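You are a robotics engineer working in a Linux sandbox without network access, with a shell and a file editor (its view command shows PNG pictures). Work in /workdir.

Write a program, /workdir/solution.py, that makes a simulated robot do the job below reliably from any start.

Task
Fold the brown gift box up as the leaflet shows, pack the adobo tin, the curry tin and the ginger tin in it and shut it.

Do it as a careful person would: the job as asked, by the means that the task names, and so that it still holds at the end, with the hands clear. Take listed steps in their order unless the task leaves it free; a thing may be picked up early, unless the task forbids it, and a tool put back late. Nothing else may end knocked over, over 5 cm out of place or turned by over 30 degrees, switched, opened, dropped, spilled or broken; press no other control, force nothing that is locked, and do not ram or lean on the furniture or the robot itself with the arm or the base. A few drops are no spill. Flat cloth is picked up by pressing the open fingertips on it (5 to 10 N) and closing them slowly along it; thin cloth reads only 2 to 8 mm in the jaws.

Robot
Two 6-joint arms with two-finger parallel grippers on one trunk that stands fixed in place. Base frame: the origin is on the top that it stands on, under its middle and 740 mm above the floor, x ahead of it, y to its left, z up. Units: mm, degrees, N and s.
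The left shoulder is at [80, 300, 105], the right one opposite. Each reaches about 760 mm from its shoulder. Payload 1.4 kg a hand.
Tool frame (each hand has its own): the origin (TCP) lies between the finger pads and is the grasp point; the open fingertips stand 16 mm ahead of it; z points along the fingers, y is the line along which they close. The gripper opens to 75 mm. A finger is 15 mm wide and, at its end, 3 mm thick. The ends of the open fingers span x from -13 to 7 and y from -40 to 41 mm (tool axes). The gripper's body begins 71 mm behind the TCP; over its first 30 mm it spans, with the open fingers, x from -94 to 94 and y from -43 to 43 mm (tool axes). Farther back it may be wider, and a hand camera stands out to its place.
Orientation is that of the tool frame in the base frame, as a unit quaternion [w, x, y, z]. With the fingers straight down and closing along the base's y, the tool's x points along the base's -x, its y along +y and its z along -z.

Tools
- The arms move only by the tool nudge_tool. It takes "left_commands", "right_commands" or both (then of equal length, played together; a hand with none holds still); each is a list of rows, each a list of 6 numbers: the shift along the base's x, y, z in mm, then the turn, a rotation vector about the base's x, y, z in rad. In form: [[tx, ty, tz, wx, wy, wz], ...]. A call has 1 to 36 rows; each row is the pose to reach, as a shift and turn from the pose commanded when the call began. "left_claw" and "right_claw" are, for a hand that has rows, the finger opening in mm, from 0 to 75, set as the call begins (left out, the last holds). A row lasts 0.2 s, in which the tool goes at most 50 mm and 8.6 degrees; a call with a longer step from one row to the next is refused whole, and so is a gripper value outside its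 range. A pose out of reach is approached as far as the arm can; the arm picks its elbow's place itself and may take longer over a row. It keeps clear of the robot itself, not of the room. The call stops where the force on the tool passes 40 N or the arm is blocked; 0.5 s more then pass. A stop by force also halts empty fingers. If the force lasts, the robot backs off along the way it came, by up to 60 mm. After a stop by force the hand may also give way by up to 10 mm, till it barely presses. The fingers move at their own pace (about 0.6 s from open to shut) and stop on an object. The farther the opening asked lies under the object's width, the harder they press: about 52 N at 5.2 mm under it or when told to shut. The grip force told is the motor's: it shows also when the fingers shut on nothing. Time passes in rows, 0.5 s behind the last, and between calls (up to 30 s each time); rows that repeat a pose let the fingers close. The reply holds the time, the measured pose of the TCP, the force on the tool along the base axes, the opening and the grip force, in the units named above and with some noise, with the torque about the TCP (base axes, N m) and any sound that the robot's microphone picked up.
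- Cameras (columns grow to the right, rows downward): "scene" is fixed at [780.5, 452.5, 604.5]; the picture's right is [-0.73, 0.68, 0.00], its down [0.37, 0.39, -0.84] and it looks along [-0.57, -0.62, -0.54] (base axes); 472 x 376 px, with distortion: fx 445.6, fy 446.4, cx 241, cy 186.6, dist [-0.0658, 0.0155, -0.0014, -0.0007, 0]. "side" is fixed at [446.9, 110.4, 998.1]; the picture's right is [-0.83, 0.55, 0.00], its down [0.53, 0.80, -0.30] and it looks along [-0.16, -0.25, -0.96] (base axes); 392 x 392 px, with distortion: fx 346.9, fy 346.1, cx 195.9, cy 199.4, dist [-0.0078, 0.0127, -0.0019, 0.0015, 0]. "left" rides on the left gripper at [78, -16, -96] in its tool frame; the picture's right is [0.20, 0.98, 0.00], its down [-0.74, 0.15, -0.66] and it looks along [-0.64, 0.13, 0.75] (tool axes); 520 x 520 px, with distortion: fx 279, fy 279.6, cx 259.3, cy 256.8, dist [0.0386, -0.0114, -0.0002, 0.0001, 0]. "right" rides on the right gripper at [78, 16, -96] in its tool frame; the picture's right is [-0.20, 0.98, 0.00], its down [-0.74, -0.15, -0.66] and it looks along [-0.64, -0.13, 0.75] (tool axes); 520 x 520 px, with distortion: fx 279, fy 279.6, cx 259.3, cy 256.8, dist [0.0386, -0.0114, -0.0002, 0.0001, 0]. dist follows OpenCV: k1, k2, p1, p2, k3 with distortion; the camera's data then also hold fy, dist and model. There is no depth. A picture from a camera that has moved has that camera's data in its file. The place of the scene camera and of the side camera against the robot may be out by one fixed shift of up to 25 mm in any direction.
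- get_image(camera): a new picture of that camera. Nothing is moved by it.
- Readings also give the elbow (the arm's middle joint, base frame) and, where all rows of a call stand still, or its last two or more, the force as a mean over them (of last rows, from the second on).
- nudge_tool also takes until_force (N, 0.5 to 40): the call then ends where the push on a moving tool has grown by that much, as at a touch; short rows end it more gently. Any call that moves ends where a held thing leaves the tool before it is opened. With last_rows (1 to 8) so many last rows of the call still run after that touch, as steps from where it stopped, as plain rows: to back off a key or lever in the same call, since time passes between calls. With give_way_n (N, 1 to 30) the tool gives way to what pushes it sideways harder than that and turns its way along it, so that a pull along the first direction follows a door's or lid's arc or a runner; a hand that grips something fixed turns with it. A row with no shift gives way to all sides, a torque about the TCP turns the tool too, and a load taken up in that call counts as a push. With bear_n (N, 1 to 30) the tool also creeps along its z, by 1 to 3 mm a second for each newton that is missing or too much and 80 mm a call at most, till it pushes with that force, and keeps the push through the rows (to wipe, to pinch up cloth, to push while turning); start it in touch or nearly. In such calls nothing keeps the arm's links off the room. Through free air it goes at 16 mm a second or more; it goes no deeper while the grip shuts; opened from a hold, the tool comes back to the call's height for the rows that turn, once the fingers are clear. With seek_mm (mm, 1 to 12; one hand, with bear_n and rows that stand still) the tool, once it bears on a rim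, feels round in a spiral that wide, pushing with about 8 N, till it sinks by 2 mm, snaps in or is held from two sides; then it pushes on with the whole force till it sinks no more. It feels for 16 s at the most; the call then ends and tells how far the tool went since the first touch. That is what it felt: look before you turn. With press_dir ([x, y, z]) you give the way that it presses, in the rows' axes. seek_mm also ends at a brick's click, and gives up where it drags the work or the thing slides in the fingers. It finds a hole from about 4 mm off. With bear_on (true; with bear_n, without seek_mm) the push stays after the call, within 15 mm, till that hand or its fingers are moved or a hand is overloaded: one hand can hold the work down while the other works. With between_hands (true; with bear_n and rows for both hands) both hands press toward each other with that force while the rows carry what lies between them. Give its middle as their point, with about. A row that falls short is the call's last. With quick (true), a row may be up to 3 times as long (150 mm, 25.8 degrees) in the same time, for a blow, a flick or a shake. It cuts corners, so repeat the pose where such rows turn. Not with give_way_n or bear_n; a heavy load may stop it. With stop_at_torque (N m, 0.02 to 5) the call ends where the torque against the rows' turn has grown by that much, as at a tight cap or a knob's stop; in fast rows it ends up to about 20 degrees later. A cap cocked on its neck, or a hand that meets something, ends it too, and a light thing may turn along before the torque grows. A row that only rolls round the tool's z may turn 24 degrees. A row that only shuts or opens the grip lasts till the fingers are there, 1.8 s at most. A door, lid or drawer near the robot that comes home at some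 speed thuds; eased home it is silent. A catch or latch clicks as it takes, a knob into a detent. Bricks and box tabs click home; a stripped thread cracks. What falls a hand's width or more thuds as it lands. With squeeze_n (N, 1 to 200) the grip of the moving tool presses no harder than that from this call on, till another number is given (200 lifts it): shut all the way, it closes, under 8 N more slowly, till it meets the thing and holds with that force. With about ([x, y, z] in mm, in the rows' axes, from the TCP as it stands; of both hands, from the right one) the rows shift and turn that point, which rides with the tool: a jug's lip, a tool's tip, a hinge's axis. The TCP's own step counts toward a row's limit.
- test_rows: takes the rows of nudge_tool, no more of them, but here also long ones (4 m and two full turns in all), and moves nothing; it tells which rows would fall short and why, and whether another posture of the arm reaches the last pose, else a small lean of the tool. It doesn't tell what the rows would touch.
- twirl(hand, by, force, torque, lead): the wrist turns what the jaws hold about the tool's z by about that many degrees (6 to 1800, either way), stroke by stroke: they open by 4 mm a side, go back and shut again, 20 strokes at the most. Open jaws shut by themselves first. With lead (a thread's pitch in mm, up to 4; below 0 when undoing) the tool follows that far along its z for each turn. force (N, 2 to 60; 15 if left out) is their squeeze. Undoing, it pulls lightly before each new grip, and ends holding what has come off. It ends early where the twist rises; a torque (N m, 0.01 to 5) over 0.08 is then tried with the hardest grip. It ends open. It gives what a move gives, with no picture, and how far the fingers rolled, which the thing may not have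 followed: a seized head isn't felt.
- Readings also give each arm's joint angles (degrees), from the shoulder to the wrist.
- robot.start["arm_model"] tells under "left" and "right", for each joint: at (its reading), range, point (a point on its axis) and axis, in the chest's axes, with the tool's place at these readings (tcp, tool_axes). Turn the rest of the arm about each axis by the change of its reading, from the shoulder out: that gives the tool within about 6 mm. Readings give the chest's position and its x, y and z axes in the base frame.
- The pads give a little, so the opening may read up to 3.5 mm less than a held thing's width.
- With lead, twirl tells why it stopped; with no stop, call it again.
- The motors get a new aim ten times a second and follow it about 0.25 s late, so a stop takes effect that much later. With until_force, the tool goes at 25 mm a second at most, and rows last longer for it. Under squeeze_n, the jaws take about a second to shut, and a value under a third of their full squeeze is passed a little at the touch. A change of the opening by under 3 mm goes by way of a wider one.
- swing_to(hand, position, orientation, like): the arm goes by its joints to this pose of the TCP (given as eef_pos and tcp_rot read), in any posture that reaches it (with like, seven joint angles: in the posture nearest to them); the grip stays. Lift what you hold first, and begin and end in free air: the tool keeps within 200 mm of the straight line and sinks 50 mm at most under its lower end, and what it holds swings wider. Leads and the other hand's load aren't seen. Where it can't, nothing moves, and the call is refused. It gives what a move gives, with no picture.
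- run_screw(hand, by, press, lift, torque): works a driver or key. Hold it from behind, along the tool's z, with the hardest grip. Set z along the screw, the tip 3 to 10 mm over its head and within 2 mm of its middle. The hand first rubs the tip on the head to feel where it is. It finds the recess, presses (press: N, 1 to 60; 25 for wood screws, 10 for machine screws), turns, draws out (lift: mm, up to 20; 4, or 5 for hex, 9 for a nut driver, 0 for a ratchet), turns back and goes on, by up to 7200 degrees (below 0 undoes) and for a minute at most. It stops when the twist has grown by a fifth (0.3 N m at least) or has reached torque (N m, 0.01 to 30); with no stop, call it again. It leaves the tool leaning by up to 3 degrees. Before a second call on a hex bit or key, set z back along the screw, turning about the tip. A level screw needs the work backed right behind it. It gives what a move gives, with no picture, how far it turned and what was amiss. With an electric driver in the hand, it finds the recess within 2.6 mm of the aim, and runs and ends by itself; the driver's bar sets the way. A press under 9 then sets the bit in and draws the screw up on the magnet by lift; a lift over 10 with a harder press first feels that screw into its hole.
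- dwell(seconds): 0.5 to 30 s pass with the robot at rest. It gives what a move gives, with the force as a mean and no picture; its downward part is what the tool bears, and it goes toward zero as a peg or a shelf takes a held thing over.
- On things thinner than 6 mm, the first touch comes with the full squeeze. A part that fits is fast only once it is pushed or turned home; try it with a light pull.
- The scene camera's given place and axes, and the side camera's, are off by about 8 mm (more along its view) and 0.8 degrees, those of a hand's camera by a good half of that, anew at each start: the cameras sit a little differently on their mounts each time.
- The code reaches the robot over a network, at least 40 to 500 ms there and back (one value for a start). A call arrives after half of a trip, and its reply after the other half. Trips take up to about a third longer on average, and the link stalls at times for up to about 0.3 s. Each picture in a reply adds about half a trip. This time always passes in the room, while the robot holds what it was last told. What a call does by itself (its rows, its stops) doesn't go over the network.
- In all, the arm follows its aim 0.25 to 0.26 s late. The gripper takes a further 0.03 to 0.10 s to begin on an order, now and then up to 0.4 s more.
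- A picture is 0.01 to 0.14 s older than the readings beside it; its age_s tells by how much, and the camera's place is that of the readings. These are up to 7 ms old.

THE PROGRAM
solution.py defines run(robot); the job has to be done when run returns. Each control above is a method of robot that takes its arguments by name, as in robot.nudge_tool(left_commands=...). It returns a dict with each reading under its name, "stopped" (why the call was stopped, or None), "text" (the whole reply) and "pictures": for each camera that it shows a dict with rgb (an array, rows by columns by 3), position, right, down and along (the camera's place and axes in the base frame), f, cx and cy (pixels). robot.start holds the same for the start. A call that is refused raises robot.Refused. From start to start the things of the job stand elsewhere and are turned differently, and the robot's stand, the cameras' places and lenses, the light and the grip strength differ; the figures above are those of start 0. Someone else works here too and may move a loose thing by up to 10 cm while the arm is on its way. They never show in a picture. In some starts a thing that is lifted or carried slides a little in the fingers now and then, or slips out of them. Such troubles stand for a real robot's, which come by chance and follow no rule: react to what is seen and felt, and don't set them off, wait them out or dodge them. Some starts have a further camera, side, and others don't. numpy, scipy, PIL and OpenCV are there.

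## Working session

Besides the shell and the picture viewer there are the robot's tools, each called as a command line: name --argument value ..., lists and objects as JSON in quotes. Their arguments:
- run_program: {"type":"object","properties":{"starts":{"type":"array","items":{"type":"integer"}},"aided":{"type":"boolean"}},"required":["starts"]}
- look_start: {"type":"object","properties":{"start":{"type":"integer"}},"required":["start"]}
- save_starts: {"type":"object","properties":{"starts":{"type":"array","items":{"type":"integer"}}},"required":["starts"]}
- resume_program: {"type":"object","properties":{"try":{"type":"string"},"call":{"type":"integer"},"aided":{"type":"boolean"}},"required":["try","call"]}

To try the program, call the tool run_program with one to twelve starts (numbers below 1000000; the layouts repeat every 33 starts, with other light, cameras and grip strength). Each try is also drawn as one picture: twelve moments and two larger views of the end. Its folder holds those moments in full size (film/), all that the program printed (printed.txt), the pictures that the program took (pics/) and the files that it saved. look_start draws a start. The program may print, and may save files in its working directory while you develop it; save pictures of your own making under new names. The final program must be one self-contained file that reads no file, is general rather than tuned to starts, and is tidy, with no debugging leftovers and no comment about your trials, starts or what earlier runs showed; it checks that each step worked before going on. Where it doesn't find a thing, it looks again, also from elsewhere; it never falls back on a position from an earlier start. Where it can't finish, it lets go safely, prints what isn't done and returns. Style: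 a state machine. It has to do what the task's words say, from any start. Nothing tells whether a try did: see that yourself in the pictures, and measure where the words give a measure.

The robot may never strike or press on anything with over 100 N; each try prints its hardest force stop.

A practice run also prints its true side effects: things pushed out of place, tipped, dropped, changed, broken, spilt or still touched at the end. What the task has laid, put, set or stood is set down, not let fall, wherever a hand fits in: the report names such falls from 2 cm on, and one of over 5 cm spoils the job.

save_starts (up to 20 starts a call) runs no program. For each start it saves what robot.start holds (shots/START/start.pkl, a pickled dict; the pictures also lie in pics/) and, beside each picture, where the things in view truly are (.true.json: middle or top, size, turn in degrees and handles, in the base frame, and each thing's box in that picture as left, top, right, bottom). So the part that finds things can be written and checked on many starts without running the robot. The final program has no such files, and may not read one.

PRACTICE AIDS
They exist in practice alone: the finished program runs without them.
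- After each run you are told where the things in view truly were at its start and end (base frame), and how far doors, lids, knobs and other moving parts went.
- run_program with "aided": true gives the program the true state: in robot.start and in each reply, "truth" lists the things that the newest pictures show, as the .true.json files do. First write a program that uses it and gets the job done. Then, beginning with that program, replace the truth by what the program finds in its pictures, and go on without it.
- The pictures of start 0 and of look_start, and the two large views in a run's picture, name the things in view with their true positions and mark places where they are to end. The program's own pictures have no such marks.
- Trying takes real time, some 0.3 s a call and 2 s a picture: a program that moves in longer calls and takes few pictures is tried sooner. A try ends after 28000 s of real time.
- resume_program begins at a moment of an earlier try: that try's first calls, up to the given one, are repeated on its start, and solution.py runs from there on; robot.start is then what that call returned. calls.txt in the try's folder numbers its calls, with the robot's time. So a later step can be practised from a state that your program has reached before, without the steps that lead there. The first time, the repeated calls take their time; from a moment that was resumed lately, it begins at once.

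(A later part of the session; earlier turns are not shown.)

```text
truly, parts that move: brown gift box left inner wall turns from 90 (shut) to 0 (open) degrees: 0 at the start, -0.2 to 107.8 on the way, 93.9 at the end; brown gift box left wall top turns from 90 (shut) to 0 (open) degrees: 0 at the start, -0.4 to 98.3 on the way, 86.5 at the end; brown gift box left outer wall turns from 90 (shut) to 0 (open) degrees: 0 at the start, -1.5 to 90.4 on the way, 89.6 at the end; brown gift box left back ear turns from 90 (shut) to 0 (open) degrees: 0 at the start, -46.3 to 159.8 on the way, 89.5 at the end; brown gift box left front ear turns from 90 (shut) to 0 (open) degrees: -0 at the start, -0 to 151.3 on the way, 89.5 at the end; brown gift box left lid wing turns from 90 (shut) to 0 (open) degrees: 0 at the start, -0.8 to 3.9 on the way, -0.5 at the end; brown gift box back wall turns from 90 (shut) to 0 (open) degrees: -0 at the start, -1 to 95.8 on the way, 87.7 at the end; brown gift box front wall turns from 90 (shut) to 0 (open) degrees: 0 at the start, -4.6 to 93.1 on the way, 84.2 at the end
NO SIDE
turn_round: stopped in row 2 (right hand): the force on the tool passed its limit at 40 N (the readings are from after the stop); the commanded pose is now the measured one
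fold_ears: the crease 'right front ear' stands at only -0 degrees
roll_side: the right hand has not got the doubled side wall
roll_side: the right hand has not got the doubled side wall
roll_side: the right hand has not got the doubled side wall
roll_side: the right hand has not got the doubled side wall
roll_side: the right hand has not got the doubled side wall
['504:roll_side'] setbacks 7 cpu 129

start 65: the program ran to its end; ended at 1037 s after 422 calls; force stops 0; side effects: none; picture: runs/099_start65/film.png
truly, at the start (base frame, mm): brown gift box middle [248.0, 128.0, 2.0], turned 73.0 degrees; adobo tin middle [366.0, 592.0, 17.0], turned 51.0 degrees; brown gift box inside top [244.0, 130.0, 3.0], turned 73.0 degrees; curry tin middle [289.0, 635.0, 17.0], turned 60.0 degrees; ginger tin middle [213.0, 679.0, 17.0], turned 69.0 degrees; brown gift box right front ear middle [376.0, 224.0, 2.0], turned to -0.0 degrees (shut 90.0, open 0.0); brown gift box right inner wall middle [308.0, 327.0, 2.0], turned to 0.0 degrees (shut 90.0, open 0.0); brown gift box right wall top middle [298.0, 293.0, 2.0], turned to 0.0 degrees (shut 90.0, open 0.0); brown gift box right outer wall middle [287.0, 259.0, 2.0], turned to 0.0 degrees (shut 90.0, open 0.0); brown gift box front wall middle [340.0, 100.0, 2.0], turned to 0.0 degrees (shut 90.0, open 0.0); brown gift box right back ear middle [194.0, 279.0, 2.0], turned to 0.0 degrees (shut 90.0, open 0.0); brown gift box back wall middle [155.0, 156.0, 2.0], turned to -0.0 degrees (shut 90.0, open 0.0); brown gift box left front ear middle [302.0, -22.0, 2.0], turned to -0.0 degrees (shut 90.0, open 0.0); brown gift box right lid wing middle [97.0, 296.0, 2.0], turned to 0.0 degrees (shut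 90.0, open 0.0); brown gift box left inner wall middle [188.0, -70.0, 2.0], turned to 0.0 degrees (shut 90.0, open 0.0); brown gift box left wall top middle [198.0, -36.0, 2.0], turned to 0.0 degrees (shut 90.0, open 0.0)
truly, at the end (base frame, mm): brown gift box middle [355.0, 116.0, 2.0], turned -87.0 degrees; adobo tin middle [345.0, 75.0, 12.0], turned -28.0 degrees; brown gift box inside top [359.0, 116.0, 3.0], turned -87.0 degrees; curry tin middle [344.0, 127.0, 12.0], turned -50.0 degrees; ginger tin middle [345.0, 179.0, 12.0], turned -88.0 degrees; white tin board middle [290.0, 636.0, 4.0], turned 60.0 degrees; brown gift box left wall top middle [350.0, 216.0, 67.0], turned to 90.1 degrees (shut 90.0, open 0.0); brown gift box left outer wall middle [350.0, 219.0, 34.0], turned to 89.5 degrees (shut 90.0, open 0.0); brown gift box left front ear middle [312.0, 214.0, 35.0], turned to 89.5 degrees (shut 90.0, open 0.0); brown gift box left inner wall middle [350.0, 212.0, 35.0], turned to 89.3 degrees (shut 90.0, open 0.0); brown gift box left lid wing middle [354.0, 208.0, 40.0], turned to 89.1 degrees (shut 90.0, open 0.0); brown gift box left back ear middle [386.0, 217.0, 34.0], turned to 89.5 degrees (shut 90.0, open 0.0); brown gift box right wall top middle [360.0, 15.0, 67.0], turned to 87.9 degrees (shut 90.0, open 0.0); brown gift box right front ear middle [322.0, 14.0, 35.0], turned to 89.5 degrees (shut 90.0, open 0.0); brown gift box lid middle [359.0, 116.0, 64.0], turned to 94.3 degrees (shut 90.0, open 0.0); brown gift box right outer wall middle [360.0, 12.0, 34.0], turned to 89.5 degrees (shut 90.0, open 0.0)
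truly, parts that move: brown gift box right front ear turns from 90 (shut) to 0 (open) degrees: -0 at the start, -0 to 152 on the way, 89.5 at the end; brown gift box right inner wall turns from 90 (shut) to 0 (open) degrees: 0 at the start, 0 to 108.6 on the way, 91.5 at the end; brown gift box right wall top turns from 90 (shut) to 0 (open) degrees: 0 at the start, 0 to 98.2 on the way, 87.9 at the end; brown gift box right outer wall turns from 90 (shut) to 0 (open) degrees: 0 at the start, -0.8 to 90.4 on the way, 89.5 at the end; brown gift box front wall turns from 90 (shut) to 0 (open) degrees: 0 at the start, -4 to 95.3 on the way, 84.6 at the end; brown gift box right back ear turns from 90 (shut) to 0 (open) degrees: 0 at the start, -27.7 to 157.5 on the way, 89.5 at the end; brown gift box back wall turns from 90 (shut) to 0 (open) degrees: -0 at the start, -0.7 to 92.1 on the way, 87.8 at the end; brown gift box left front ear turns from 90 (shut) to 0 (open) degrees: -0 at the start, -0 to 150.5 on the way, 89.5 at the end
NO SIDE
survey: stopped in row 10 (right hand): the arm was blocked (forearm on something outside); the commanded pose is now the measured one
survey: stopped in row 11 (right hand): the arm was blocked (forearm on something outside); the commanded pose is now the measured one
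survey: stopped in row 5 (right hand): the arm was blocked; the commanded pose is now the measured one
survey: stopped in row 7 (right hand): the arm was blocked (forearm on something outside); the commanded pose is now the measured one
['420:finish'] setbacks 4 cpu 163
```

```bash
cd /workdir && ls runs/099_start38 && cat runs/099_start38/notes.txt | tail -70
```

```text
calls.txt
film
film.png
log.pkl
notes.txt
pics
printed.txt
snap_0_survey.pkl
snap_111_raise_back.pkl
snap_125_crease_back.pkl
snap_139_fold_ears.pkl
snap_175_roll_side.pkl
snap_212_fold_ears.pkl
snap_244_roll_side.pkl
snap_272_fetch_tin.pkl
snap_300_stow_tin.pkl
snap_311_fetch_tin.pkl
snap_320_stow_tin.pkl
snap_32_drag_to_edge.pkl
snap_331_fetch_tin.pkl
snap_340_stow_tin.pkl
snap_351_fold_wings.pkl
snap_377_crease_lid.pkl
snap_400_tuck.pkl
snap_431_press_lid.pkl
snap_44_lift_ear.pkl
snap_453_finish.pkl
snap_455_None.pkl
snap_60_bend_front.pkl
snap_76_turn_round.pkl
snap_83_recover.pkl
snap_94_turn_round.pkl
solution.py
   station [357. 140.  66.] room 25
== 44 lift_ear
   station [343. 144.  94.] room 25
60 L 349,127,92 e-10,2,1 rfe=50/49
== 60 bend_front
   station [331. 143.  71.] room 25
76 L 321,134,73 e-10,1,1 fr=31/31
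== 76 turn_round
   STOP 83 stopped in row 3 (left hand): the force on the tool passed its limit at 40 N (the readings are from after the stop); the commanded
TROUBLE stopped in row 3 (left hand): the force on the tool passed its limit at 40 N (the readings are from after the stop); the commanded pose is now the mea @ turn_round hold_front take do perform move play send
== 83 recover
94 L 318,137,72 e-9,1,1 fr=41/42
== 94 turn_round
   station [ 348.  206. -108.] room 25
111 L 350,202,251 e-11,1,0 fr=88/90
== 111 raise_back
125 L 356,211,252 e-10,1,1 fr=52/53 ba=97/95 li=-10/-3
== 125 crease_back
139 L 360,213,251 e-11,2,1 ba=90 lbe=-25/-24 rbe=-27/-24
   station [365. 159. -71.] room 25
   station [305. 255. -88.] room 25
== 139 fold_ears
   station [305. 255. -88.] room 25
154 L 311,256,271 e-11,-0,0 fr=84/88 ba=89/84
   unseen rfe
   unseen rfe
   unseen rfe
175 L 313,256,272 e-11,1,1 ba=77/78 rfe=92/92 rbe=98/94
== 175 roll_side
   !! 199 heard: click, click
212 L 316,254,274 e-11,-1,1 ba=87/87 rbe=84/90 ro=88/90 rt=92/93 ri=92/86
== 212 fold_ears
   station [371. 162. -73.] room 25
227 L 371,167,287 e-11,2,1
244 L 378,163,286 e-11,3,1 lfe=92/91 lbe=93/95
== 244 roll_side
   !! 259 heard: click, click
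272 L 376,164,284 e-14,2,-1 lfe=86/90 lbe=85/90 lo=91/90 lt=93/92 li=93/87
== 272 fetch_tin
   station [363.  83. -82.] room 25
290 L 366,85,278 e-11,1,1 rfe=87/90
== 300 stow_tin
   adobo tin at [ -2. -57.  12.] true [381.0, 37.0, 12.0]
== 311 fetch_tin
== 320 stow_tin
   curry tin at [ 0.  2. 12.] true [373.0, 88.0, 12.0]
== 331 fetch_tin
== 340 stow_tin
   ginger tin at [ 0. 36. 12.] true [369.0, 134.0, 12.0]
== 351 fold_wings
   station [338. 115. -90.] room 17
   station [368.  81. -82.] room 14
357 L 368,81,279 e-11,1,1 li=-1/-3
   station [372.  86. -95.] room 17
377 L 374,86,266 e-11,2,1 li=48/44 fl=-21 lw=92/96 rw=89/88
== 377 crease_lid
400 L 377,86,266 e-11,2,1 li=68/66 fl=-3/-5 lw=88/88 ri=98/88
== 400 tuck
   STOP 424 stopped in row 8 (right hand): the held thing left the tool; the commanded pose is now the measured one
   unseen f
   !! 428 heard: thud, thud, thud
   unseen f
   unseen f
431 L 379,37,269 e-188,132,-89 t95 li=62/48 fl=95/52
== 431 press_lid
   unseen l
   unseen l
   unseen l
453 L 528,-56,271 e-35,26,136 t88 li=91 fl=87
== 453 finish
```

```bash
cd /workdir && cat src/h_job.py
```

```text
# ------------------------------------------------------------------------------------------------------------ the job

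class Job(Worker):
    """The state machine.  Each state is a method that does one step, checks it and names the next state."""
    PATIENCE = 14
    LOOKOUTS = [(hand, np.array([x, -SIDE[hand] * y, 0.0])) for x, y in ((300, 150), (280, 560), (460, 300)) for hand in HANDS]

    def __init__(self, robot):
        super().__init__(robot)
        self.state, self.setbacks, self.album = "survey", 0, list(self.views.values())
        self.calibrated, self.creased, self.built, self.packed, self.load, self.shut = [], False, [], {}, None, False
        self.ear_side, self.camera_side, self.packer, self.tilt, self.cramped = 0, 1, "left", 0, False

    # ---- stations

    def ear_station(self):
        """Where a front ear hangs over the table's edge within a hand's reach; the blank is turned only if it has to be."""
        nearest = -1 if self.frame("right").axes[:, 1] @ self.edge.outward < 0.17 else 1
        plans = []
        for side, turning in ((self.ear_side or nearest, 0), (nearest, 40), (-nearest, 40)):
            needs = [Need(NAME_OF[-side], aims_of(TAKE_EAR, LIFT_EAR), side)]
            station, room = self.station(self.world.pose, needs, (0, 220, turning), (EAR_SPOT * [1, side, 1], 0, 0), jut=40)
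            plans.append((room, side, station))
            if room > 5:
                break
        _, self.ear_side, station = max(plans, key=lambda plan: plan[0])
        return station

    def regrip_station(self, hand, side):
        needs = [Need(hand, aims_of(LIFT_EAR, take_raised_ear(50)), side)]
        return self.station((*self.world.pose[:2], 90 + self.edge.heading), needs, (190, 200, 30))

    def bend_station(self, hand, side):
        work = [*aims_of(take_raised_ear(80)[-1:], BEND_FRONT), BEND_FRONT[-1].aims[-1].backed(45).shifted(30 * UP)]
        needs = [Need(hand, work, side), Need(self.near, aims_of(take_wall(30, *TURNING_GRIP, self.camera_side)))]
        return self.station(self.world.pose, needs, (120, 160, 25), stay=True)

    def turn_plan(self):
        """The camera's side, the place for turning the blank end for end and the angle to turn it by."""
        plans = []
        yaw = self.world.pose[2]
        ahead = (self.mirrored((0, 0, 288))[2] + self.edge.heading - yaw) % 360
        for camera in (1, -1):
            for angle in (ahead, ahead - 360):
                place, room = self.station((*self.mirrored((310, -170, 0))[:2], yaw), [Need(self.near, [wall_aim(*TURNING_GRIP, camera)])],
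                                           (90, 220, 0), sweep=np.linspace(0, angle, 7))
                plans.append((room - abs(angle) / 40, camera, place, angle))
        return max(plans, key=lambda plan: plan[0])

    def lid_station(self):
        needs = [Need(self.near, [wall_aim(*TURNING_GRIP, self.camera_side)]),
                 Need(self.far, aims_of(TAKE_FLAT_LID, raise_lid(0), crease_back(lid_aim(92))))]
        wish = self.mirrored((355, -205, 288)) + [0, 0, self.edge.heading]
        return self.station(wish, needs, (60, 200, 20), (WING_SPOT * [1, SIDE[self.far], 1], 28, 70), jut=15)

    def side_gestures(self, hand):
        inward, backward, lean = (38, 0, 15) if hand == self.far else (20, 12, 25)
        return sweep_ears(inward, backward, self.world.angle(hand + " back ear")), lift_side(lean)

    def side_station(self, hand):
        hold, wish = (wall_aim(*HOLDING_GRIP), (305, -255, 268)) if hand == self.far else (SIDE_GRIP, (375, -165, 245))
        work = aims_of(*self.side_gestures(hand), CREASE_EARS, ROLL_SIDE, PRESS_SIDE, NUDGE_BACK if hand == self.far else [])
        return self.station(self.mirrored(wish), [Need(OTHER[hand], [hold]), Need(hand, work[::2])], jut=5)

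    def packing_station(self):
        needs = [Need(self.far, [SIDE_GRIP]), Need(self.packer, [aim for spot in TIN_SPOTS for aim in put_tin(*spot)[::2]])]
        both, room = self.station(self.mirrored((350, -150, 256)), needs + self.wing_needs())
        return (both, room) if room > 16 else self.station(self.mirrored((310, -150, 268)), needs, stay=True)

    def slant(self, hand):
        return 45 if hand == self.far else 60

    def wing_needs(self):
        return [Need(hand, [*aims_of(take_wing(-5, self.slant(hand))), *(wing_aim(wing, -5, self.slant(hand)) for wing in (70, 98))])
                for hand in HANDS]

    def wing_station(self):
        return self.station(self.mirrored((360, -150, 252)), [*self.wing_needs(), Need(self.far, [SIDE_GRIP])], stay=True)

    def tuck_station(self):
        needs = [*(Need(hand, [wing_aim(98, 45, self.slant(hand)), wing_aim(90, 45, self.slant(hand)).backed(48)]) for hand in HANDS),
                 Need(self.near, aims_of(STEADY[1:])), Need(self.far, aims_of(take_flap(45, -13, -1), lower_lid(45), take_flap(70), tuck_flap())[::2]),
                 Need(self.far, aims_of(shut_lid(70))[::4])]
        return self.station(self.mirrored((360, -140, 268)), needs, jut=-3)

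    def cast_arms(self, plan):
        """Lets the arms swap their parts if the station of a plan has no room, and clearly more the other way round."""
        room = plan()[1]
        if room < 0:
            self.near, self.far = self.far, self.near
            if plan()[1] < room + 5:
                self.near, self.far = self.far, self.near

    # ---- looking

    def find_blank(self):
        self.world.expect_pose((280, 0, 90), 20, 0.02)
        self.world.expect_pose(self.world.search(self.album, np.array([290, 0, 180]), (170, 450, 180)), 25, 0.02)
        return max(self.world.correct(view) or 0 for view in sorted(self.album, key=lambda view: view.camera in HANDS)) > 0.55

    def find_surroundings(self):
        """Finds the table's edge, the tins and the board that they stand on in a row; gives whether all were found."""
        views = [self.world.orient(view) for view in self.album]
        self.edge = TableEdge.find(views, self.world.box())
        for name in TINS:
            for choice in ([view for view in views if view.camera in self.fixed], views):
                place = find_tin(choice, name, np.array([200, 150, 0]), 620, 4, edge=self.edge)
                if place is not None:
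                    self.tins[name] = place
                    break
        if len(self.tins) < len(TINS) or not self.edge:
            return False
        places = np.array(list(self.tins.values()))[:, :2]
        along = np.linalg.svd(places - places.mean(0))[2][0]
        self.board = Frame((*places.mean(0), math.degrees(math.atan2(along[1], along[0]))))
        return True

    def look_round(self, found):
        """Adds pictures from more and more places to the album until a search succeeds in them."""
        for hand, spot in self.LOOKOUTS:
            if found():
                return
            self.album += [self.view_of(hand, spot), *map(self.body.picture, self.fixed)]
            self.park(hand)
        if not found():
            raise Trouble("the blank, a tin or the table's edge is not in sight")

    def floor_under(self, place):
        if self.is_inside(place):
            return CARD
        return BOARD_HEIGHT if (abs(self.board.inside(place)[:2]) < (50, 140)).all() else 0

    def is_inside(self, place):
        return len(self.built) == 2 and (abs(Frame(self.world.pose).inside(place)[:2]) < (52, 84)).all()

    def spot_tin(self, views, name, centre, reach, light=PLAIN):
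        """Where the views show a tin within reach of a centre, on the board, on the table or in the box; else None."""
        views = [self.world.orient(view) for view in views]
        rough = find_tin(views, name, centre, reach, 2 + reach // 200, CARD, self.edge, light)
        return rough if rough is None else find_tin(views, name, rough, 20, 1.5, self.floor_under(rough), light=light)

    def spot_packed_tin(self, views, name):
        """Where the views show a tin in the box, whose light is dim and brown; else None."""
        for light in (PLAIN, BOX_SHADE):
            place = self.spot_tin(views, name, self.world.box().centre, 75, light)
            if place is not None and self.is_inside(place):
                return place
        return None

    def sightings(self, name, centre):
        """Looks for a tin with the fixed cameras, then with a hand, round where it should be, in the box and all over."""
        place = self.spot_tin(map(self.body.picture, self.fixed), name, centre, 600)
        if place is not None and not self.is_inside(place):
            yield place
        yield self.spot_tin([self.view_of(self.packer, centre)], name, centre, 300)
        yield self.spot_packed_tin([self.view_of(self.packer, self.world.box().centre), *map(self.body.picture, self.fixed)], name)
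        for hand, spot in self.LOOKOUTS:
            place = self.spot_tin([self.view_of(hand, spot)], name, spot, 300)
            if hand != self.packer:
                self.park(hand)
            yield place

    def seek_tin(self, name, centre):
        for place in self.sightings(name, centre):
            if place is not None:
                return place
        raise Trouble(f"the {name} is not in sight")

    def calibrate(self, hand):
        """Measures an arm's true geometry from pictures of the flat blank."""
        views = [self.views[hand]]
        for _ in range(7):
            self.inspect(hand, np.r_[self.world.at[hand + " arm"], self.world.at[hand]], 50)
            views.append(self.views[hand])
        self.world.sight_fingertips(views)
        self.park(hand)
        self.album += views[1:]
        self.calibrated.append(hand)

    def lid_lean(self):
        return self.world.angle("back") + self.world.angle("lid") - 90

    def present(self, *names):
        return {name: self.world.angle(name) for name in names}

    def is_rolled(self, hand):
        """Whether the inner wall of a hand's side has been rolled over before."""
        return self.world.angle(hand + " top") + self.world.angle(hand + " inner") > 60

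    def confirm(self, name, least):
        if self.world.angle(name) < least:
            raise Trouble(f"the crease '{name}' stands at only {self.world.angle(name):.0f} degrees")

    # ---- states

    def survey(self):
        """Finds the things, chooses the side to work on and measures the arms."""
        if not self.calibrated:
            self.look_round(self.find_blank)
            self.look_round(self.find_surroundings)
            self.packer = "left" if self.board.origin[1] > 0 else "right"
            middle = (self.world.pose[1] + self.board.origin[1]) / 2
            self.near = self.packer if abs(middle) > 270 else OTHER[self.packer]
            if abs(self.edge.heading) > 25:
                self.near = "left" if self.edge.heading < 0 else "right"
            self.far, self.camera_side = OTHER[self.near], SIDE[self.near]
        for hand in (self.near, self.far):
            if hand not in self.calibrated:
                self.calibrate(hand)
        self.look(*self.fixed)
        self.look_round(self.find_surroundings)
        return "drag_to_edge"

    def drag_to_edge(self):
        """Slides the blank until a front ear hangs over the table's edge, where a finger fits under it."""
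        for _ in range(7):
            way = self.ear_station() - self.world.pose
            shift = way * [1, 1, 0]
            if -20 < shift @ self.edge.outward < 7 and norm(shift) < 40 and abs(way[2]) < 3:
                return "lift_ear"
            self.drag(way - 5 * unit(shift))
        raise Trouble("the blank does not slide to the table's edge")

    def drag_plan(self, way):
        """The hand and the spot on the base for dragging the blank, and as much of the way as that hand can go."""
        plans = []
        for hand in HANDS:
            for spot in DRAG_SPOTS:
                shares = np.array([0, 0.35, 0.7, 1])
                rooms = np.min(self.rooms(self.world.pose + np.outer(shares, way), [Need(hand, [spot, spot.shifted(45 * UP)], 1)]), axis=0)
                plans += [(min(*rooms[:i + 1], 20) + 15 * shares[i] - norm(spot.tip) / 30, hand, spot, shares[i]) for i in (1, 2, 3)]
        _, hand, spot, share = max(plans, key=lambda plan: plan[0])
        return hand, spot, way * share

    def drag(self, way):
        """Presses the open fingertips on the blank and slides it by this shift and turn."""
        before, (hand, spot, way) = self.world.pose, self.drag_plan(way)
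        start, end = (Frame(pose).place(spot) for pose in (before, before + way))
        self.park(OTHER[hand])
        self.travel(hand, start.shifted(45 * UP), 75)
        self.locate(spread=3, rocking=0.02)
        if norm(self.world.pose - before) > 15:
            return
        pull = 14 * (0.7 * unit(end.tip - start.tip) - UP)
        self.body.move(hand, start.shifted(8 * UP), hold=0)
        self.body.move(hand, start.pushing(-14 * UP), mm=6)
        self.body.move(hand, start.pushing(pull), end.pushing(pull), mm=15)
        self.body.relax(hand)
        self.body.move(hand, self.body.aim(hand).shifted(60 * UP))
        self.world.expect_pose(before + 0.8 * way, 20)
        self.locate(hand, spread=6 + 0.15 * norm(way), rocking=0.02)

    def lift_ear(self):
        """Takes the overhanging ear, folds it up and pulls the blank back onto the table by it."""
        side = self.ear_side
        hand, ear = NAME_OF[-side], NAME_OF[side] + " front ear"
        self.park(OTHER[hand])
        self.take(hand, TAKE_EAR, "the ear", side=side)
        self.perform(hand, LIFT_EAR, side)
        self.world.expect_angles({ear: 88}, 5)
        self.carry(hand, self.regrip_station(hand, side)[0])
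        self.release(hand, 50, 50)
        self.locate(hand, spread=12, creases={ear: 50})
        self.confirm(ear, 25)
        return "bend_front"

    def bend_front(self):
        """Folds the front wall up by its raised ear."""
        side = max(NAME_OF, key=lambda side: self.world.angle(NAME_OF[side] + " front ear"))
        hand, ear = NAME_OF[-side], NAME_OF[side] + " front ear"
        self.park(OTHER[hand])
        self.take(hand, take_raised_ear(self.world.angle(ear)), "the ear", side=side)
        self.carry(hand, self.bend_station(hand, side)[0])
        self.perform(hand, BEND_FRONT, side)
        self.release(hand, 30, 45, 30 * UP)
        self.locate(hand, spread=12, creases={"front": 31, ear: 49})
        self.confirm("front", 18)
        return "turn_round"

    def hold_front(self, u, skew, camera):
        self.take(self.near, take_wall(self.world.angle("front"), u, skew, camera), "the front wall")
        self.world.expect_angles({"front": 88}, 3)

    def turn_round(self):
        """Turns the blank by its front wall, so that the lid lies away from the robot with a wing over the table's edge."""
        _, self.camera_side, place, angle = self.turn_plan()
        self.park(self.far)
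        self.hold_front(*TURNING_GRIP, self.camera_side)
        if abs(angle) > 30:
< truncated lines 292-419 >
...0)) @ poke(0, 0, 0, lean - tilt, 0, 90).axes
            grips, rooms = Aim(place + 3.5 * UP - turned @ TIN_GRIP, turned), []
            for lift in (0, 70):
                joints, room = self.body.arms[self.packer].solve(grips.shifted(lift * UP))
                shape = self.body.balls(self.packer, joints, 75)
                rooms += [2 * room, trunk_clearance(shape), 2 * planner.fixed_clearance(shape) + 25,
                          2 * planner.box.gap_to(shape.part(MOVING)) + 15]
            least = np.minimum(rooms, 40).min(0)
            best = (least + 0.1 * np.minimum(rooms, 60).mean(0)).argmax()
            choices.append((min(least[best], 9) - tilt / 10, Aim(grips.place[best], turned[best]), tilt))
        return max(choices, key=lambda choice: choice[0])[1:]

    def free_spot(self):
        """The farthest of the tins' usual spots in the box that is free, else the freest place."""
        spots = np.vstack([TIN_SPOTS, [(f, u) for f in (-3, 12, 22) for u in range(-60, 49, 9)]])
        taken = np.array([(0, 999), *self.packed.values()])
        distances = norm(spots[:, None] + (0, TIN_SLIDE) - taken).min(1)
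        return spots[np.minimum(distances, 53).argmax()]

    def note_tin(self, name, place):
        self.tins.pop(name, None)
        if self.is_inside(place):
            self.packed[name] = self.frame(self.packer).inside(place)[:2]
        else:
            self.tins[name] = place

    def reach_tin(self, name, place):
        """Lowers the open hand round a tin, with a look at each height; gives whether it has stayed, and where it is."""
        hand, (grip, self.tilt) = self.packer, self.tin_grip(place)
        self.travel(hand, grip.shifted(70 * UP), 75)
        for lower in (30, 0, None):
            views = [self.body.picture(hand)]
            seen = self.spot_tin(views, name, place, 150)
            if seen is None:
                seen = self.spot_tin(views, name, place, 15, GLARE) if lower else place
            if seen is None or norm(seen - place) > 12:
                self.body.move(hand, grip.shifted(70 * UP))
                return False, seen
            grip, place = grip.shifted(seen - place), seen
            self.body.move(hand, grip.shifted((lower or 0) * UP), mm=12)
        return True, place

    def fetch_tin(self):
        """Picks up the next tin that isn't in the box."""
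        hand, name = self.packer, next(name for name in TINS if name not in self.packed)
        if not self.packed:
            self.shift_box(self.packing_station()[0])
        self.park(OTHER[hand])
        place = self.tins.pop(name, None)
        for _ in range(5):
            if place is None:
                place = self.seek_tin(name, self.body.pose(hand).tip * [1, 1, 0])
            if self.is_inside(place):
                self.note_tin(name, place)
                return self.next_step()
            reached, place = self.reach_tin(name, place)
            if reached:
                self.body.grip(hand, 0, squeeze_n=30, hold=4)
                self.check_grip(hand, "the " + name, *TIN_GAPS)
                self.load = name
                self.body.move(hand, self.body.aim(hand).shifted(45 * UP), mm=15)
                return "stow_tin"
        raise Trouble(f"the {name} does not stay in its place")

    def stow_tin(self):
        """Sets the held tin down in the box, feels whether it has come along and looks where it stands."""
        hand, name, spot = self.packer, self.load, self.free_spot()
        way = put_tin(*spot, self.tilt)
        self.approach(hand, [Stroke(way)], load=28)
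        self.check_grip(hand, "the " + name, *TIN_GAPS)
        self.perform(hand, [Stroke(way[1:], mm=12)])
        self.body.relax(hand)
        if self.holds_tin():
            self.packed[name] = spot + (0, TIN_SLIDE)
        self.body.grip(hand, 59, squeeze_n=200)
        self.load = None
        self.perform(hand, [Stroke([way[-1].shifted(22 * UP), *way[2:0:-1]])])
        views = [self.body.picture(hand)]
        self.perform(hand, [Stroke(way[:1])])
        self.locate(spread=3)
        place = self.spot_packed_tin(views, name)
        if place is not None:
            self.note_tin(name, place)
        return self.next_step()

    def both(self, aims, poses, claw=None):
        """Takes each hand through its aims, in step, while the box goes through these poses."""
        paths = {hand: self.body.line(hand, [Frame(pose, SIDE[hand]).place(aim) for aim, pose in zip(aims[hand], poses)], 40, 8)
                 for hand in HANDS}
        self.body.play(paths, dict.fromkeys(HANDS, claw))

    def leave_wing(self, hand):
        """Lets a wing come to rest on the side wall, and draws the fingers off it."""
        frame, aim = self.frame(hand), self.body.aim(hand)
        crease, direction = frame.point(on_lid(45, 0, 92)), SIDE[hand] * frame.axes @ rising(45)
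        self.body.move(hand, aim.turned(turn(8 * direction), crease).pushing(), mm=6)
        self.release(hand, 26, 48)

    def take_wings(self):
        """Both hands take a wing each; gives the wings' angles as they are held."""
        wings = {hand: max(0, self.world.angle(hand + " wing")) for hand in HANDS}
        takes = {hand: take_wing(self.lid_lean(), self.slant(hand), wings[hand]) for hand in HANDS}
        for hand in HANDS:
            self.approach(hand, takes[hand])
        for hand in HANDS:
            self.perform(hand, takes[hand][1:2])
        self.both({hand: takes[hand][2].aims * 4 for hand in HANDS}, [self.world.pose] * 4, 0)
        for hand in HANDS:
            self.check_grip(hand, "a wing")
        self.holders = list(HANDS)
        return {hand: max(22, wing) for hand, wing in wings.items()}

    def fold_wings(self):
        """Folds both wings at once, and lowers the lid by them until the side walls keep them in."""
        if self.lid_lean() < 12:
            self.cast_arms(self.tuck_station)
            self.shift_box(self.wing_station()[0])
        self.locate(*HANDS, spread=2, creases=self.present("lid", "left wing", "right wing"))
        wings, lean = self.take_wings(), self.lid_lean()
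        start, end, upright = self.world.pose, self.tuck_station()[0], min(lean, 0)
        steps = np.linspace(0, 1, 16)[1:]
        self.both({hand: [wing_aim(wings[hand] + (98 - wings[hand]) * share, lean + (upright - lean) * min(1, 3 * share), self.slant(hand))
                          for share in steps] for hand in HANDS}, [start] * len(steps))
        lids = upright + (45 - upright) * steps
        self.both({hand: [wing_aim(98, lid, self.slant(hand), push=1.5) for lid in lids] for hand in HANDS},
                  start + np.outer(ramp(lids, 10, 45), end - start))
        self.body.move(self.near, self.body.aim(self.near).pushing(-3 * UP))
        self.world.expect_angles({"left wing": 92, "right wing": 92, "lid": 45, "flap": self.world.angle("flap") - 13}, 4)
        self.world.expect_angles({"back": 88}, 2)
        self.world.expect_pose(end, 8)
        self.leave_wing(self.far)
        self.locate(spread=8, rocking=1)
        return "crease_lid"

    def crease_lid(self):
        """One hand takes the lid over by its flap and holds it right down for a while, so that it stays low afterwards."""
        lean = self.lid_lean()
        self.take(self.far, take_flap(lean, self.world.angle("flap"), -1), "the flap")
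        if self.near in self.holders:
            self.leave_wing(self.near)
        self.park(self.near)
        self.perform(self.far, lower_lid(lean))
        self.leave(self.far)
        self.world.expect_angles({"back": 90, "left wing": 89, "right wing": 89}, 1.5)
        self.locate(self.far, self.near, spread=12, creases={"lid": 66, "flap": 0})
        self.confirm("lid", 55)
        return "tuck"

    def tuck(self):
        """One hand steadies the box while the other bends the flap and lowers it in behind the front wall."""
        flap = self.world.angle("flap")
        self.do(self.near, STEADY)
        self.holders.append(self.near)
        if abs(self.frame(self.near).inside(self.body.pose(self.near).tip)[2] - 67) > 9:
            raise Trouble("the steadying hand has missed the side wall's top")
        self.take(self.far, take_flap(self.lid_lean(), flap), "the flap")
        self.perform(self.far, tuck_flap(flap))
        self.holders.clear()
        self.body.relax(self.near)
        self.body.move(self.near, self.body.aim(self.near).shifted(self.frame(self.near).axes @ (0, 35, 70)))
        self.locate(self.far, spread=5, creases={"lid": 70, "flap": 95})
        self.confirm("flap", 78)
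        return "press_lid"

    def press_lid(self):
        """Presses the lid shut and looks whether it stays so, which it does only with its flap behind the front wall."""
        press = shut_lid(min(self.lid_lean(), 84))
        hand = max((self.far, self.near), key=lambda hand: min(0, np.min(self.rooms(self.world.pose[None], [Need(hand, aims_of(press))]))))
        self.do(hand, press)
        self.world.expect_angles({"flap": 87, "left wing": 89, "right wing": 89}, 1)
        self.locate(hand, OTHER[hand], spread=8, creases={"lid": 91})
        self.confirm("lid", 84)
        self.shut = True
        return "finish"

    def finish(self):
        for hand in HANDS:
            self.park(hand)
        return None

    def next_step(self):
        """The state that follows from what is done and from how the box stands."""
        angle = self.world.angle
        if len(self.calibrated) < 2 or not self.edge:
            return "survey"
        if not self.creased and angle("front") < 18:
            return "bend_front" if max(angle("left front ear"), angle("right front ear")) > 25 else "drag_to_edge"
        if not self.creased:
            return "turn_round"
        if len(self.built) < 2:
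            ears = min(angle(f"{self.side_hand()} {end} ear") for end in ("front", "back"))
            return "roll_side" if ears > 82 or self.is_rolled(self.side_hand()) else "fold_ears"
        if len(self.packed) < len(TINS):
            return "stow_tin" if self.load else "fetch_tin"
        if self.lid_lean() > 78 or (self.lid_lean() > 55 and angle("flap") > 78):
            return "finish" if self.shut else "press_lid"
        if self.lid_lean() < 30 or (self.lid_lean() < 55 and min(angle("left wing"), angle("right wing")) < 75):
            return "fold_wings"
        return "crease_lid" if self.lid_lean() < 55 else "tuck"

    def shapes(self):
        """Crease angles that the box may have come to in the present stage of the work."""
        if not self.creased:
            return [{"back": back, "front": min(50, self.world.angle("front"))} for back in (0, 30, 55, 80)]
        if len(self.built) < 2:
            names = [f"{self.side_hand()} {panel}" for panel in ("outer", "top", "inner")]
            return [dict(zip(names, angles)) for angles in ((0, 0, 0), (35, 0, 0), (55, 48, 65), (90, 90, 90))]
        return [{"lid": lid, "left wing": wing, "right wing": wing} for lid, wing in ((0, 0), (0, 50), (25, 55), (40, 89), (66, 89), (91, 89))]

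    def recover(self):
        """After a setback: lets go of the box, looks at all its loose creases and goes on from what they show."""
        if not self.holds_tin():
            self.load = None
        free = [hand for hand in (self.near, self.far) if not (self.load and hand == self.packer)]
        self.let_go(free)
        if self.calibrated:
            fast = tuple(f"{hand} {panel}" for hand in self.built for panel in ("front ear", "back ear", "outer", "inner"))
            self.world.track([self.body.picture(camera) for camera in self.fixed], 15, 0.3, self.shapes())
            self.locate(*free, spread=8, creases=self.present(*(name for name in NAMES[1:] if not name.endswith(("top", *fast)))))
        movable = self.world.angle("front") > 18 and self.lid_lean() < 12 and not self.load
        return "fetch_box" if self.cramped and movable else self.next_step()

    def next_hold(self):
        """The grip by which the box is to be held or carried next."""
        if self.built:
            return Need(self.far, aims_of(TAKE_SIDE))
        grip = HOLDING_GRIP if self.creased else (*TURNING_GRIP, self.camera_side)
        return Need(self.near, aims_of(take_wall(self.world.angle("front"), *grip)))

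    def fetch_box(self):
        """Slides the box toward where both hands can work on it, by whichever grip can get it farthest."""
        now, grips = self.world.pose, [(SIDE[hand], TAKE_SIDE, 5, 14) for hand in self.built]
        if len(self.built) < 2:
            grips += [(1, take_wall(self.world.angle("front"), u, -0.4 * u, camera), 0.8, 5) for u in (-55, 0, 55) for camera in (1, -1)]
        home = self.mirrored((320, -190, 268) + self.random.normal(size=3) * (15, 20, 4))
        home, _ = self.station((*home[:2], home[2] if self.creased else now[2]), [self.next_hold()], (70, 140, 15))
        poses, plans = now + np.outer([0, 0.35, 0.7, 1], home - now), []
        for hand in HANDS:
            for side, gesture, *gaps in grips:
                taking = np.min(self.rooms(poses[:1], [Need(hand, aims_of(gesture), side)]))
                rooms = np.min(self.rooms(poses, [Need(hand, gesture[-1].aims, side)]), axis=0)
                plans += [(min(taking, *rooms[:i + 1], 20) + 5 * i, hand, side, gesture, gaps, poses[i]) for i in (1, 2, 3)]
        _, hand, side, gesture, gaps, station = max(plans, key=lambda plan: plan[0])
        self.park(OTHER[hand])
        self.take(hand, gesture, "the box", *gaps, side=side)
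        self.carry(hand, station)
        self.seat(hand, 3)
        self.release(hand)
        self.locate(hand, spread=12, creases=self.present("front"))
        return self.next_step()

    def give_up(self):
        """Sets down what is held, takes the hands clear and says what isn't done."""
        undone = {"folding the box up": len(self.built) < 2, **{"packing the " + name: name not in self.packed for name in TINS},
                  "shutting the box": not self.shut}
        print("Not done:", ", ".join(step for step, left in undone.items() if left) or "taking the hands clear")
        with contextlib.suppress(Trouble):
            if self.load:
                aim = self.body.aim(self.packer)
                self.body.move(self.packer, aim.shifted((12 - aim.tip[2]) * UP), mm=8)
                self.holders.append(self.packer)
        with contextlib.suppress(Trouble):
            self.let_go(HANDS)
        for hand in HANDS:
            with contextlib.suppress(Trouble):
                self.park(hand)
        return None

    def step(self):
        try:
            self.state = getattr(self, self.state)()
        except Trouble as trouble:
            print(f"{self.state}: {trouble}")
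            self.setbacks, self.cramped = self.setbacks + 1, isinstance(trouble, Cramped)
            self.state = "recover" if self.setbacks < self.PATIENCE else "give_up"


def run(robot):
    job = Job(robot)
    while job.state:
        job.step()
```

View /workdir/runs/099_start38/film.png

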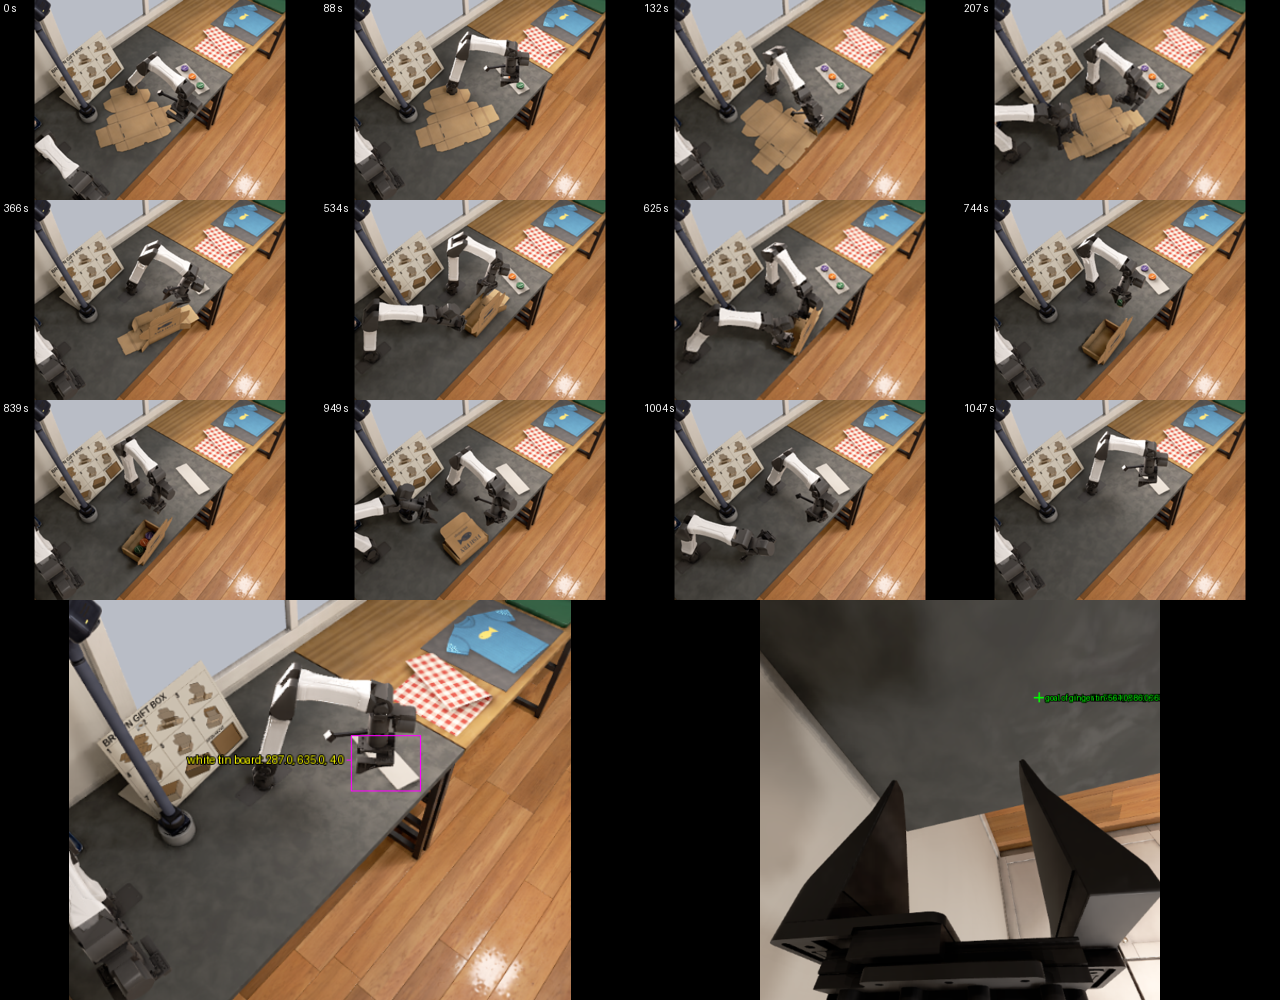

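```bash
cd /workdir && sed -n 290,421p src/h_job.py
```

```text
        self.hold_front(*TURNING_GRIP, self.camera_side)
        if abs(angle) > 30:
            self.carry(self.near, place)
            self.carry(self.near, *(place + [0, 0, part] for part in np.linspace(0, angle, 11)[1:]), moment=0.1 * np.sign(angle))
        self.carry(self.near, self.lid_station()[0])
        self.seat(self.near, 8)
        self.locate(self.far, spread=12, rocking=1)
        return "raise_back"

    def raise_back(self):
        """Folds the back wall up by the lid."""
        back = self.world.angle("back")
        self.take(self.far, TAKE_FLAT_LID if back < 20 else take_raised_lid(back, self.world.angle("lid")), "the lid")
        self.perform(self.far, raise_lid(back))
        self.release(self.near, 60, 85)
        self.world.expect_angles({"lid": 0}, 5)
        self.locate(self.near, spread=10, rocking=1, creases={"back": 92, "front": 50})
        self.confirm("back", 70)
        return "crease_back"

    def crease_back(self):
        """Bends the back wall far over for a while, so that it stays upright afterwards."""
        self.park(self.near)
        self.perform(self.far, crease_back(self.frame(self.far).local(self.body.pose(self.far))))
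        self.release(self.far, 60, 100)
        self.world.expect_angles({"lid": 0, "left wing": 0, "right wing": 0}, 4)
        self.locate(*HANDS, spread=6, creases={"back": 85, "front": 48, "left back ear": -20, "right back ear": -20})
        self.confirm("back", 75)
        self.creased = True
        self.cast_arms(lambda: min(map(self.side_station, HANDS), key=lambda plan: plan[1]))
        return "fold_ears"

    def side_hand(self):
        """The hand whose side of the box is the next to build."""
        return self.near if self.built else self.far

    def hold_side(self):
        self.take(self.far, TAKE_SIDE, "the side wall", 5, 14)

    def present_side(self, hand):
        """The other hand takes the box, if it hasn't got it, and holds it down where this one can build its side."""
        if OTHER[hand] in self.holders:
            return
        self.park(hand)
        if self.built:
            self.hold_side()
        else:
            self.hold_front(*HOLDING_GRIP)
        self.carry(OTHER[hand], self.side_station(hand)[0])
        self.seat(OTHER[hand], 12)
        self.locate(hand, spread=10, rocking=0.6, creases=self.present(hand + " back ear"))

    def fold_ears(self):
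        """Folds both ears of a side far in, so that they stay square to their walls."""
        hand = self.side_hand()
        ears = (hand + " front ear", hand + " back ear")
        self.present_side(hand)
        self.do(hand, self.side_gestures(hand)[0])
        self.perform(hand, CREASE_EARS)
        self.locate(hand, spread=3, creases={"back": 82, **dict.fromkeys(ears, 95)})
        for ear in ears:
            self.confirm(ear, 82)
        return "roll_side"

    def raise_side(self, hand):
        """The holding hand tips the box, which lifts the side wall's free end so that the other gets under it."""
        holder, lift = OTHER[hand], self.side_gestures(hand)[1]
        self.approach(hand, lift)
        frame, held = self.frame(hand), self.body.aim(holder)
        self.body.move(holder, held.turned(turn(9 * SIDE[hand] * frame.axes[:, 0]), frame.point((0, -103, 0))).pushing())
        self.perform(hand, lift[1:2])
        self.body.play({hand: self.body.line(hand, [frame.place(lift[2].aims[0])], 10), holder: self.body.line(holder, [held.pushing(), held], 10)})
        self.perform(hand, lift[3:])

    def sink_tabs(self, hand):
        """Pinches the doubled wall, which brings its tabs over their slots, and slides down it until they click."""
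        clicks = self.body.clicks
        for gap, height, squeeze in [(24, 36, 8), *((28, 27, squeeze) for squeeze in (8, 8, 6, 11, 8, 6, 11))]:
            self.body.grip(hand, gap, hold=0, squeeze_n=200)
            self.perform(hand, pinch_side(height))
            if 5 < self.body.gap(hand) < 11:
                self.body.grip(hand, 0, hold=3, squeeze_n=squeeze)
                self.perform(hand, SINK_SIDE)
            self.body.relax(hand)
            if self.body.clicks > clicks:
                break
        self.check_grip(hand, "the doubled side wall", 5, 11)
        self.body.grip(hand, 30, squeeze_n=200)
        self.perform(hand, PRESS_SIDE)
        if self.body.clicks == clicks:
            raise Trouble("the side wall's tabs have not clicked")

    def roll_side(self):
        """Raises the outer wall, rolls the inner wall over the ears and presses its tabs home."""
        hand = self.side_hand()
        self.present_side(hand)
        if not self.built:
            self.do(hand, NUDGE_BACK)
        if self.is_rolled(hand):
            self.do(hand, RESUME_ROLL)
        else:
            self.raise_side(hand)
            self.perform(hand, ROLL_SIDE)
        self.world.expect_angles({hand + " outer": 55, hand + " top": 48, hand + " inner": 65}, 8)
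        self.sink_tabs(hand)
        self.world.expect_angles({f"{hand} {panel}": 90 for panel in ("front ear", "back ear", "top", "inner")}, 1.5)
        self.world.expect_angles({hand + " outer": 90, "front": 86, "back": 86}, 3)
        self.release(OTHER[hand])
        self.locate(hand, creases={hand + " outer": 90})
        self.confirm(hand + " outer", 80)
        self.built.append(hand)
        return "fetch_tin" if len(self.built) == 2 else "fold_ears"

    def shift_box(self, station):
        if norm((station - self.world.pose) * [1, 1, 3]) > 25:
            self.park(self.near)
            self.hold_side()
            self.carry(self.far, station)
            self.seat(self.far, 3)
            self.release(self.far, 35)
            self.locate(self.far, spread=10)

    def holds_tin(self):
        return TIN_GAPS[0] < self.body.gap(self.packer) < TIN_GAPS[1]

    def tin_grip(self, place):
        """A grip on a tin from the direction that leaves most room, and by how much it leans less than it will in the box."""
        planner, lean, choices = self.planner(self.packer, board=False), tin_lean(self.free_spot()[1]), []
        for tilt in (0, 6, 12, 18):
            turned = turn_about(2, np.arange(0, 360, 10.0)) @ poke(0, 0, 0, lean - tilt, 0, 90).axes
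            grips, rooms = Aim(place + 3.5 * UP - turned @ TIN_GRIP, turned), []
            for lift in (0, 70):
```

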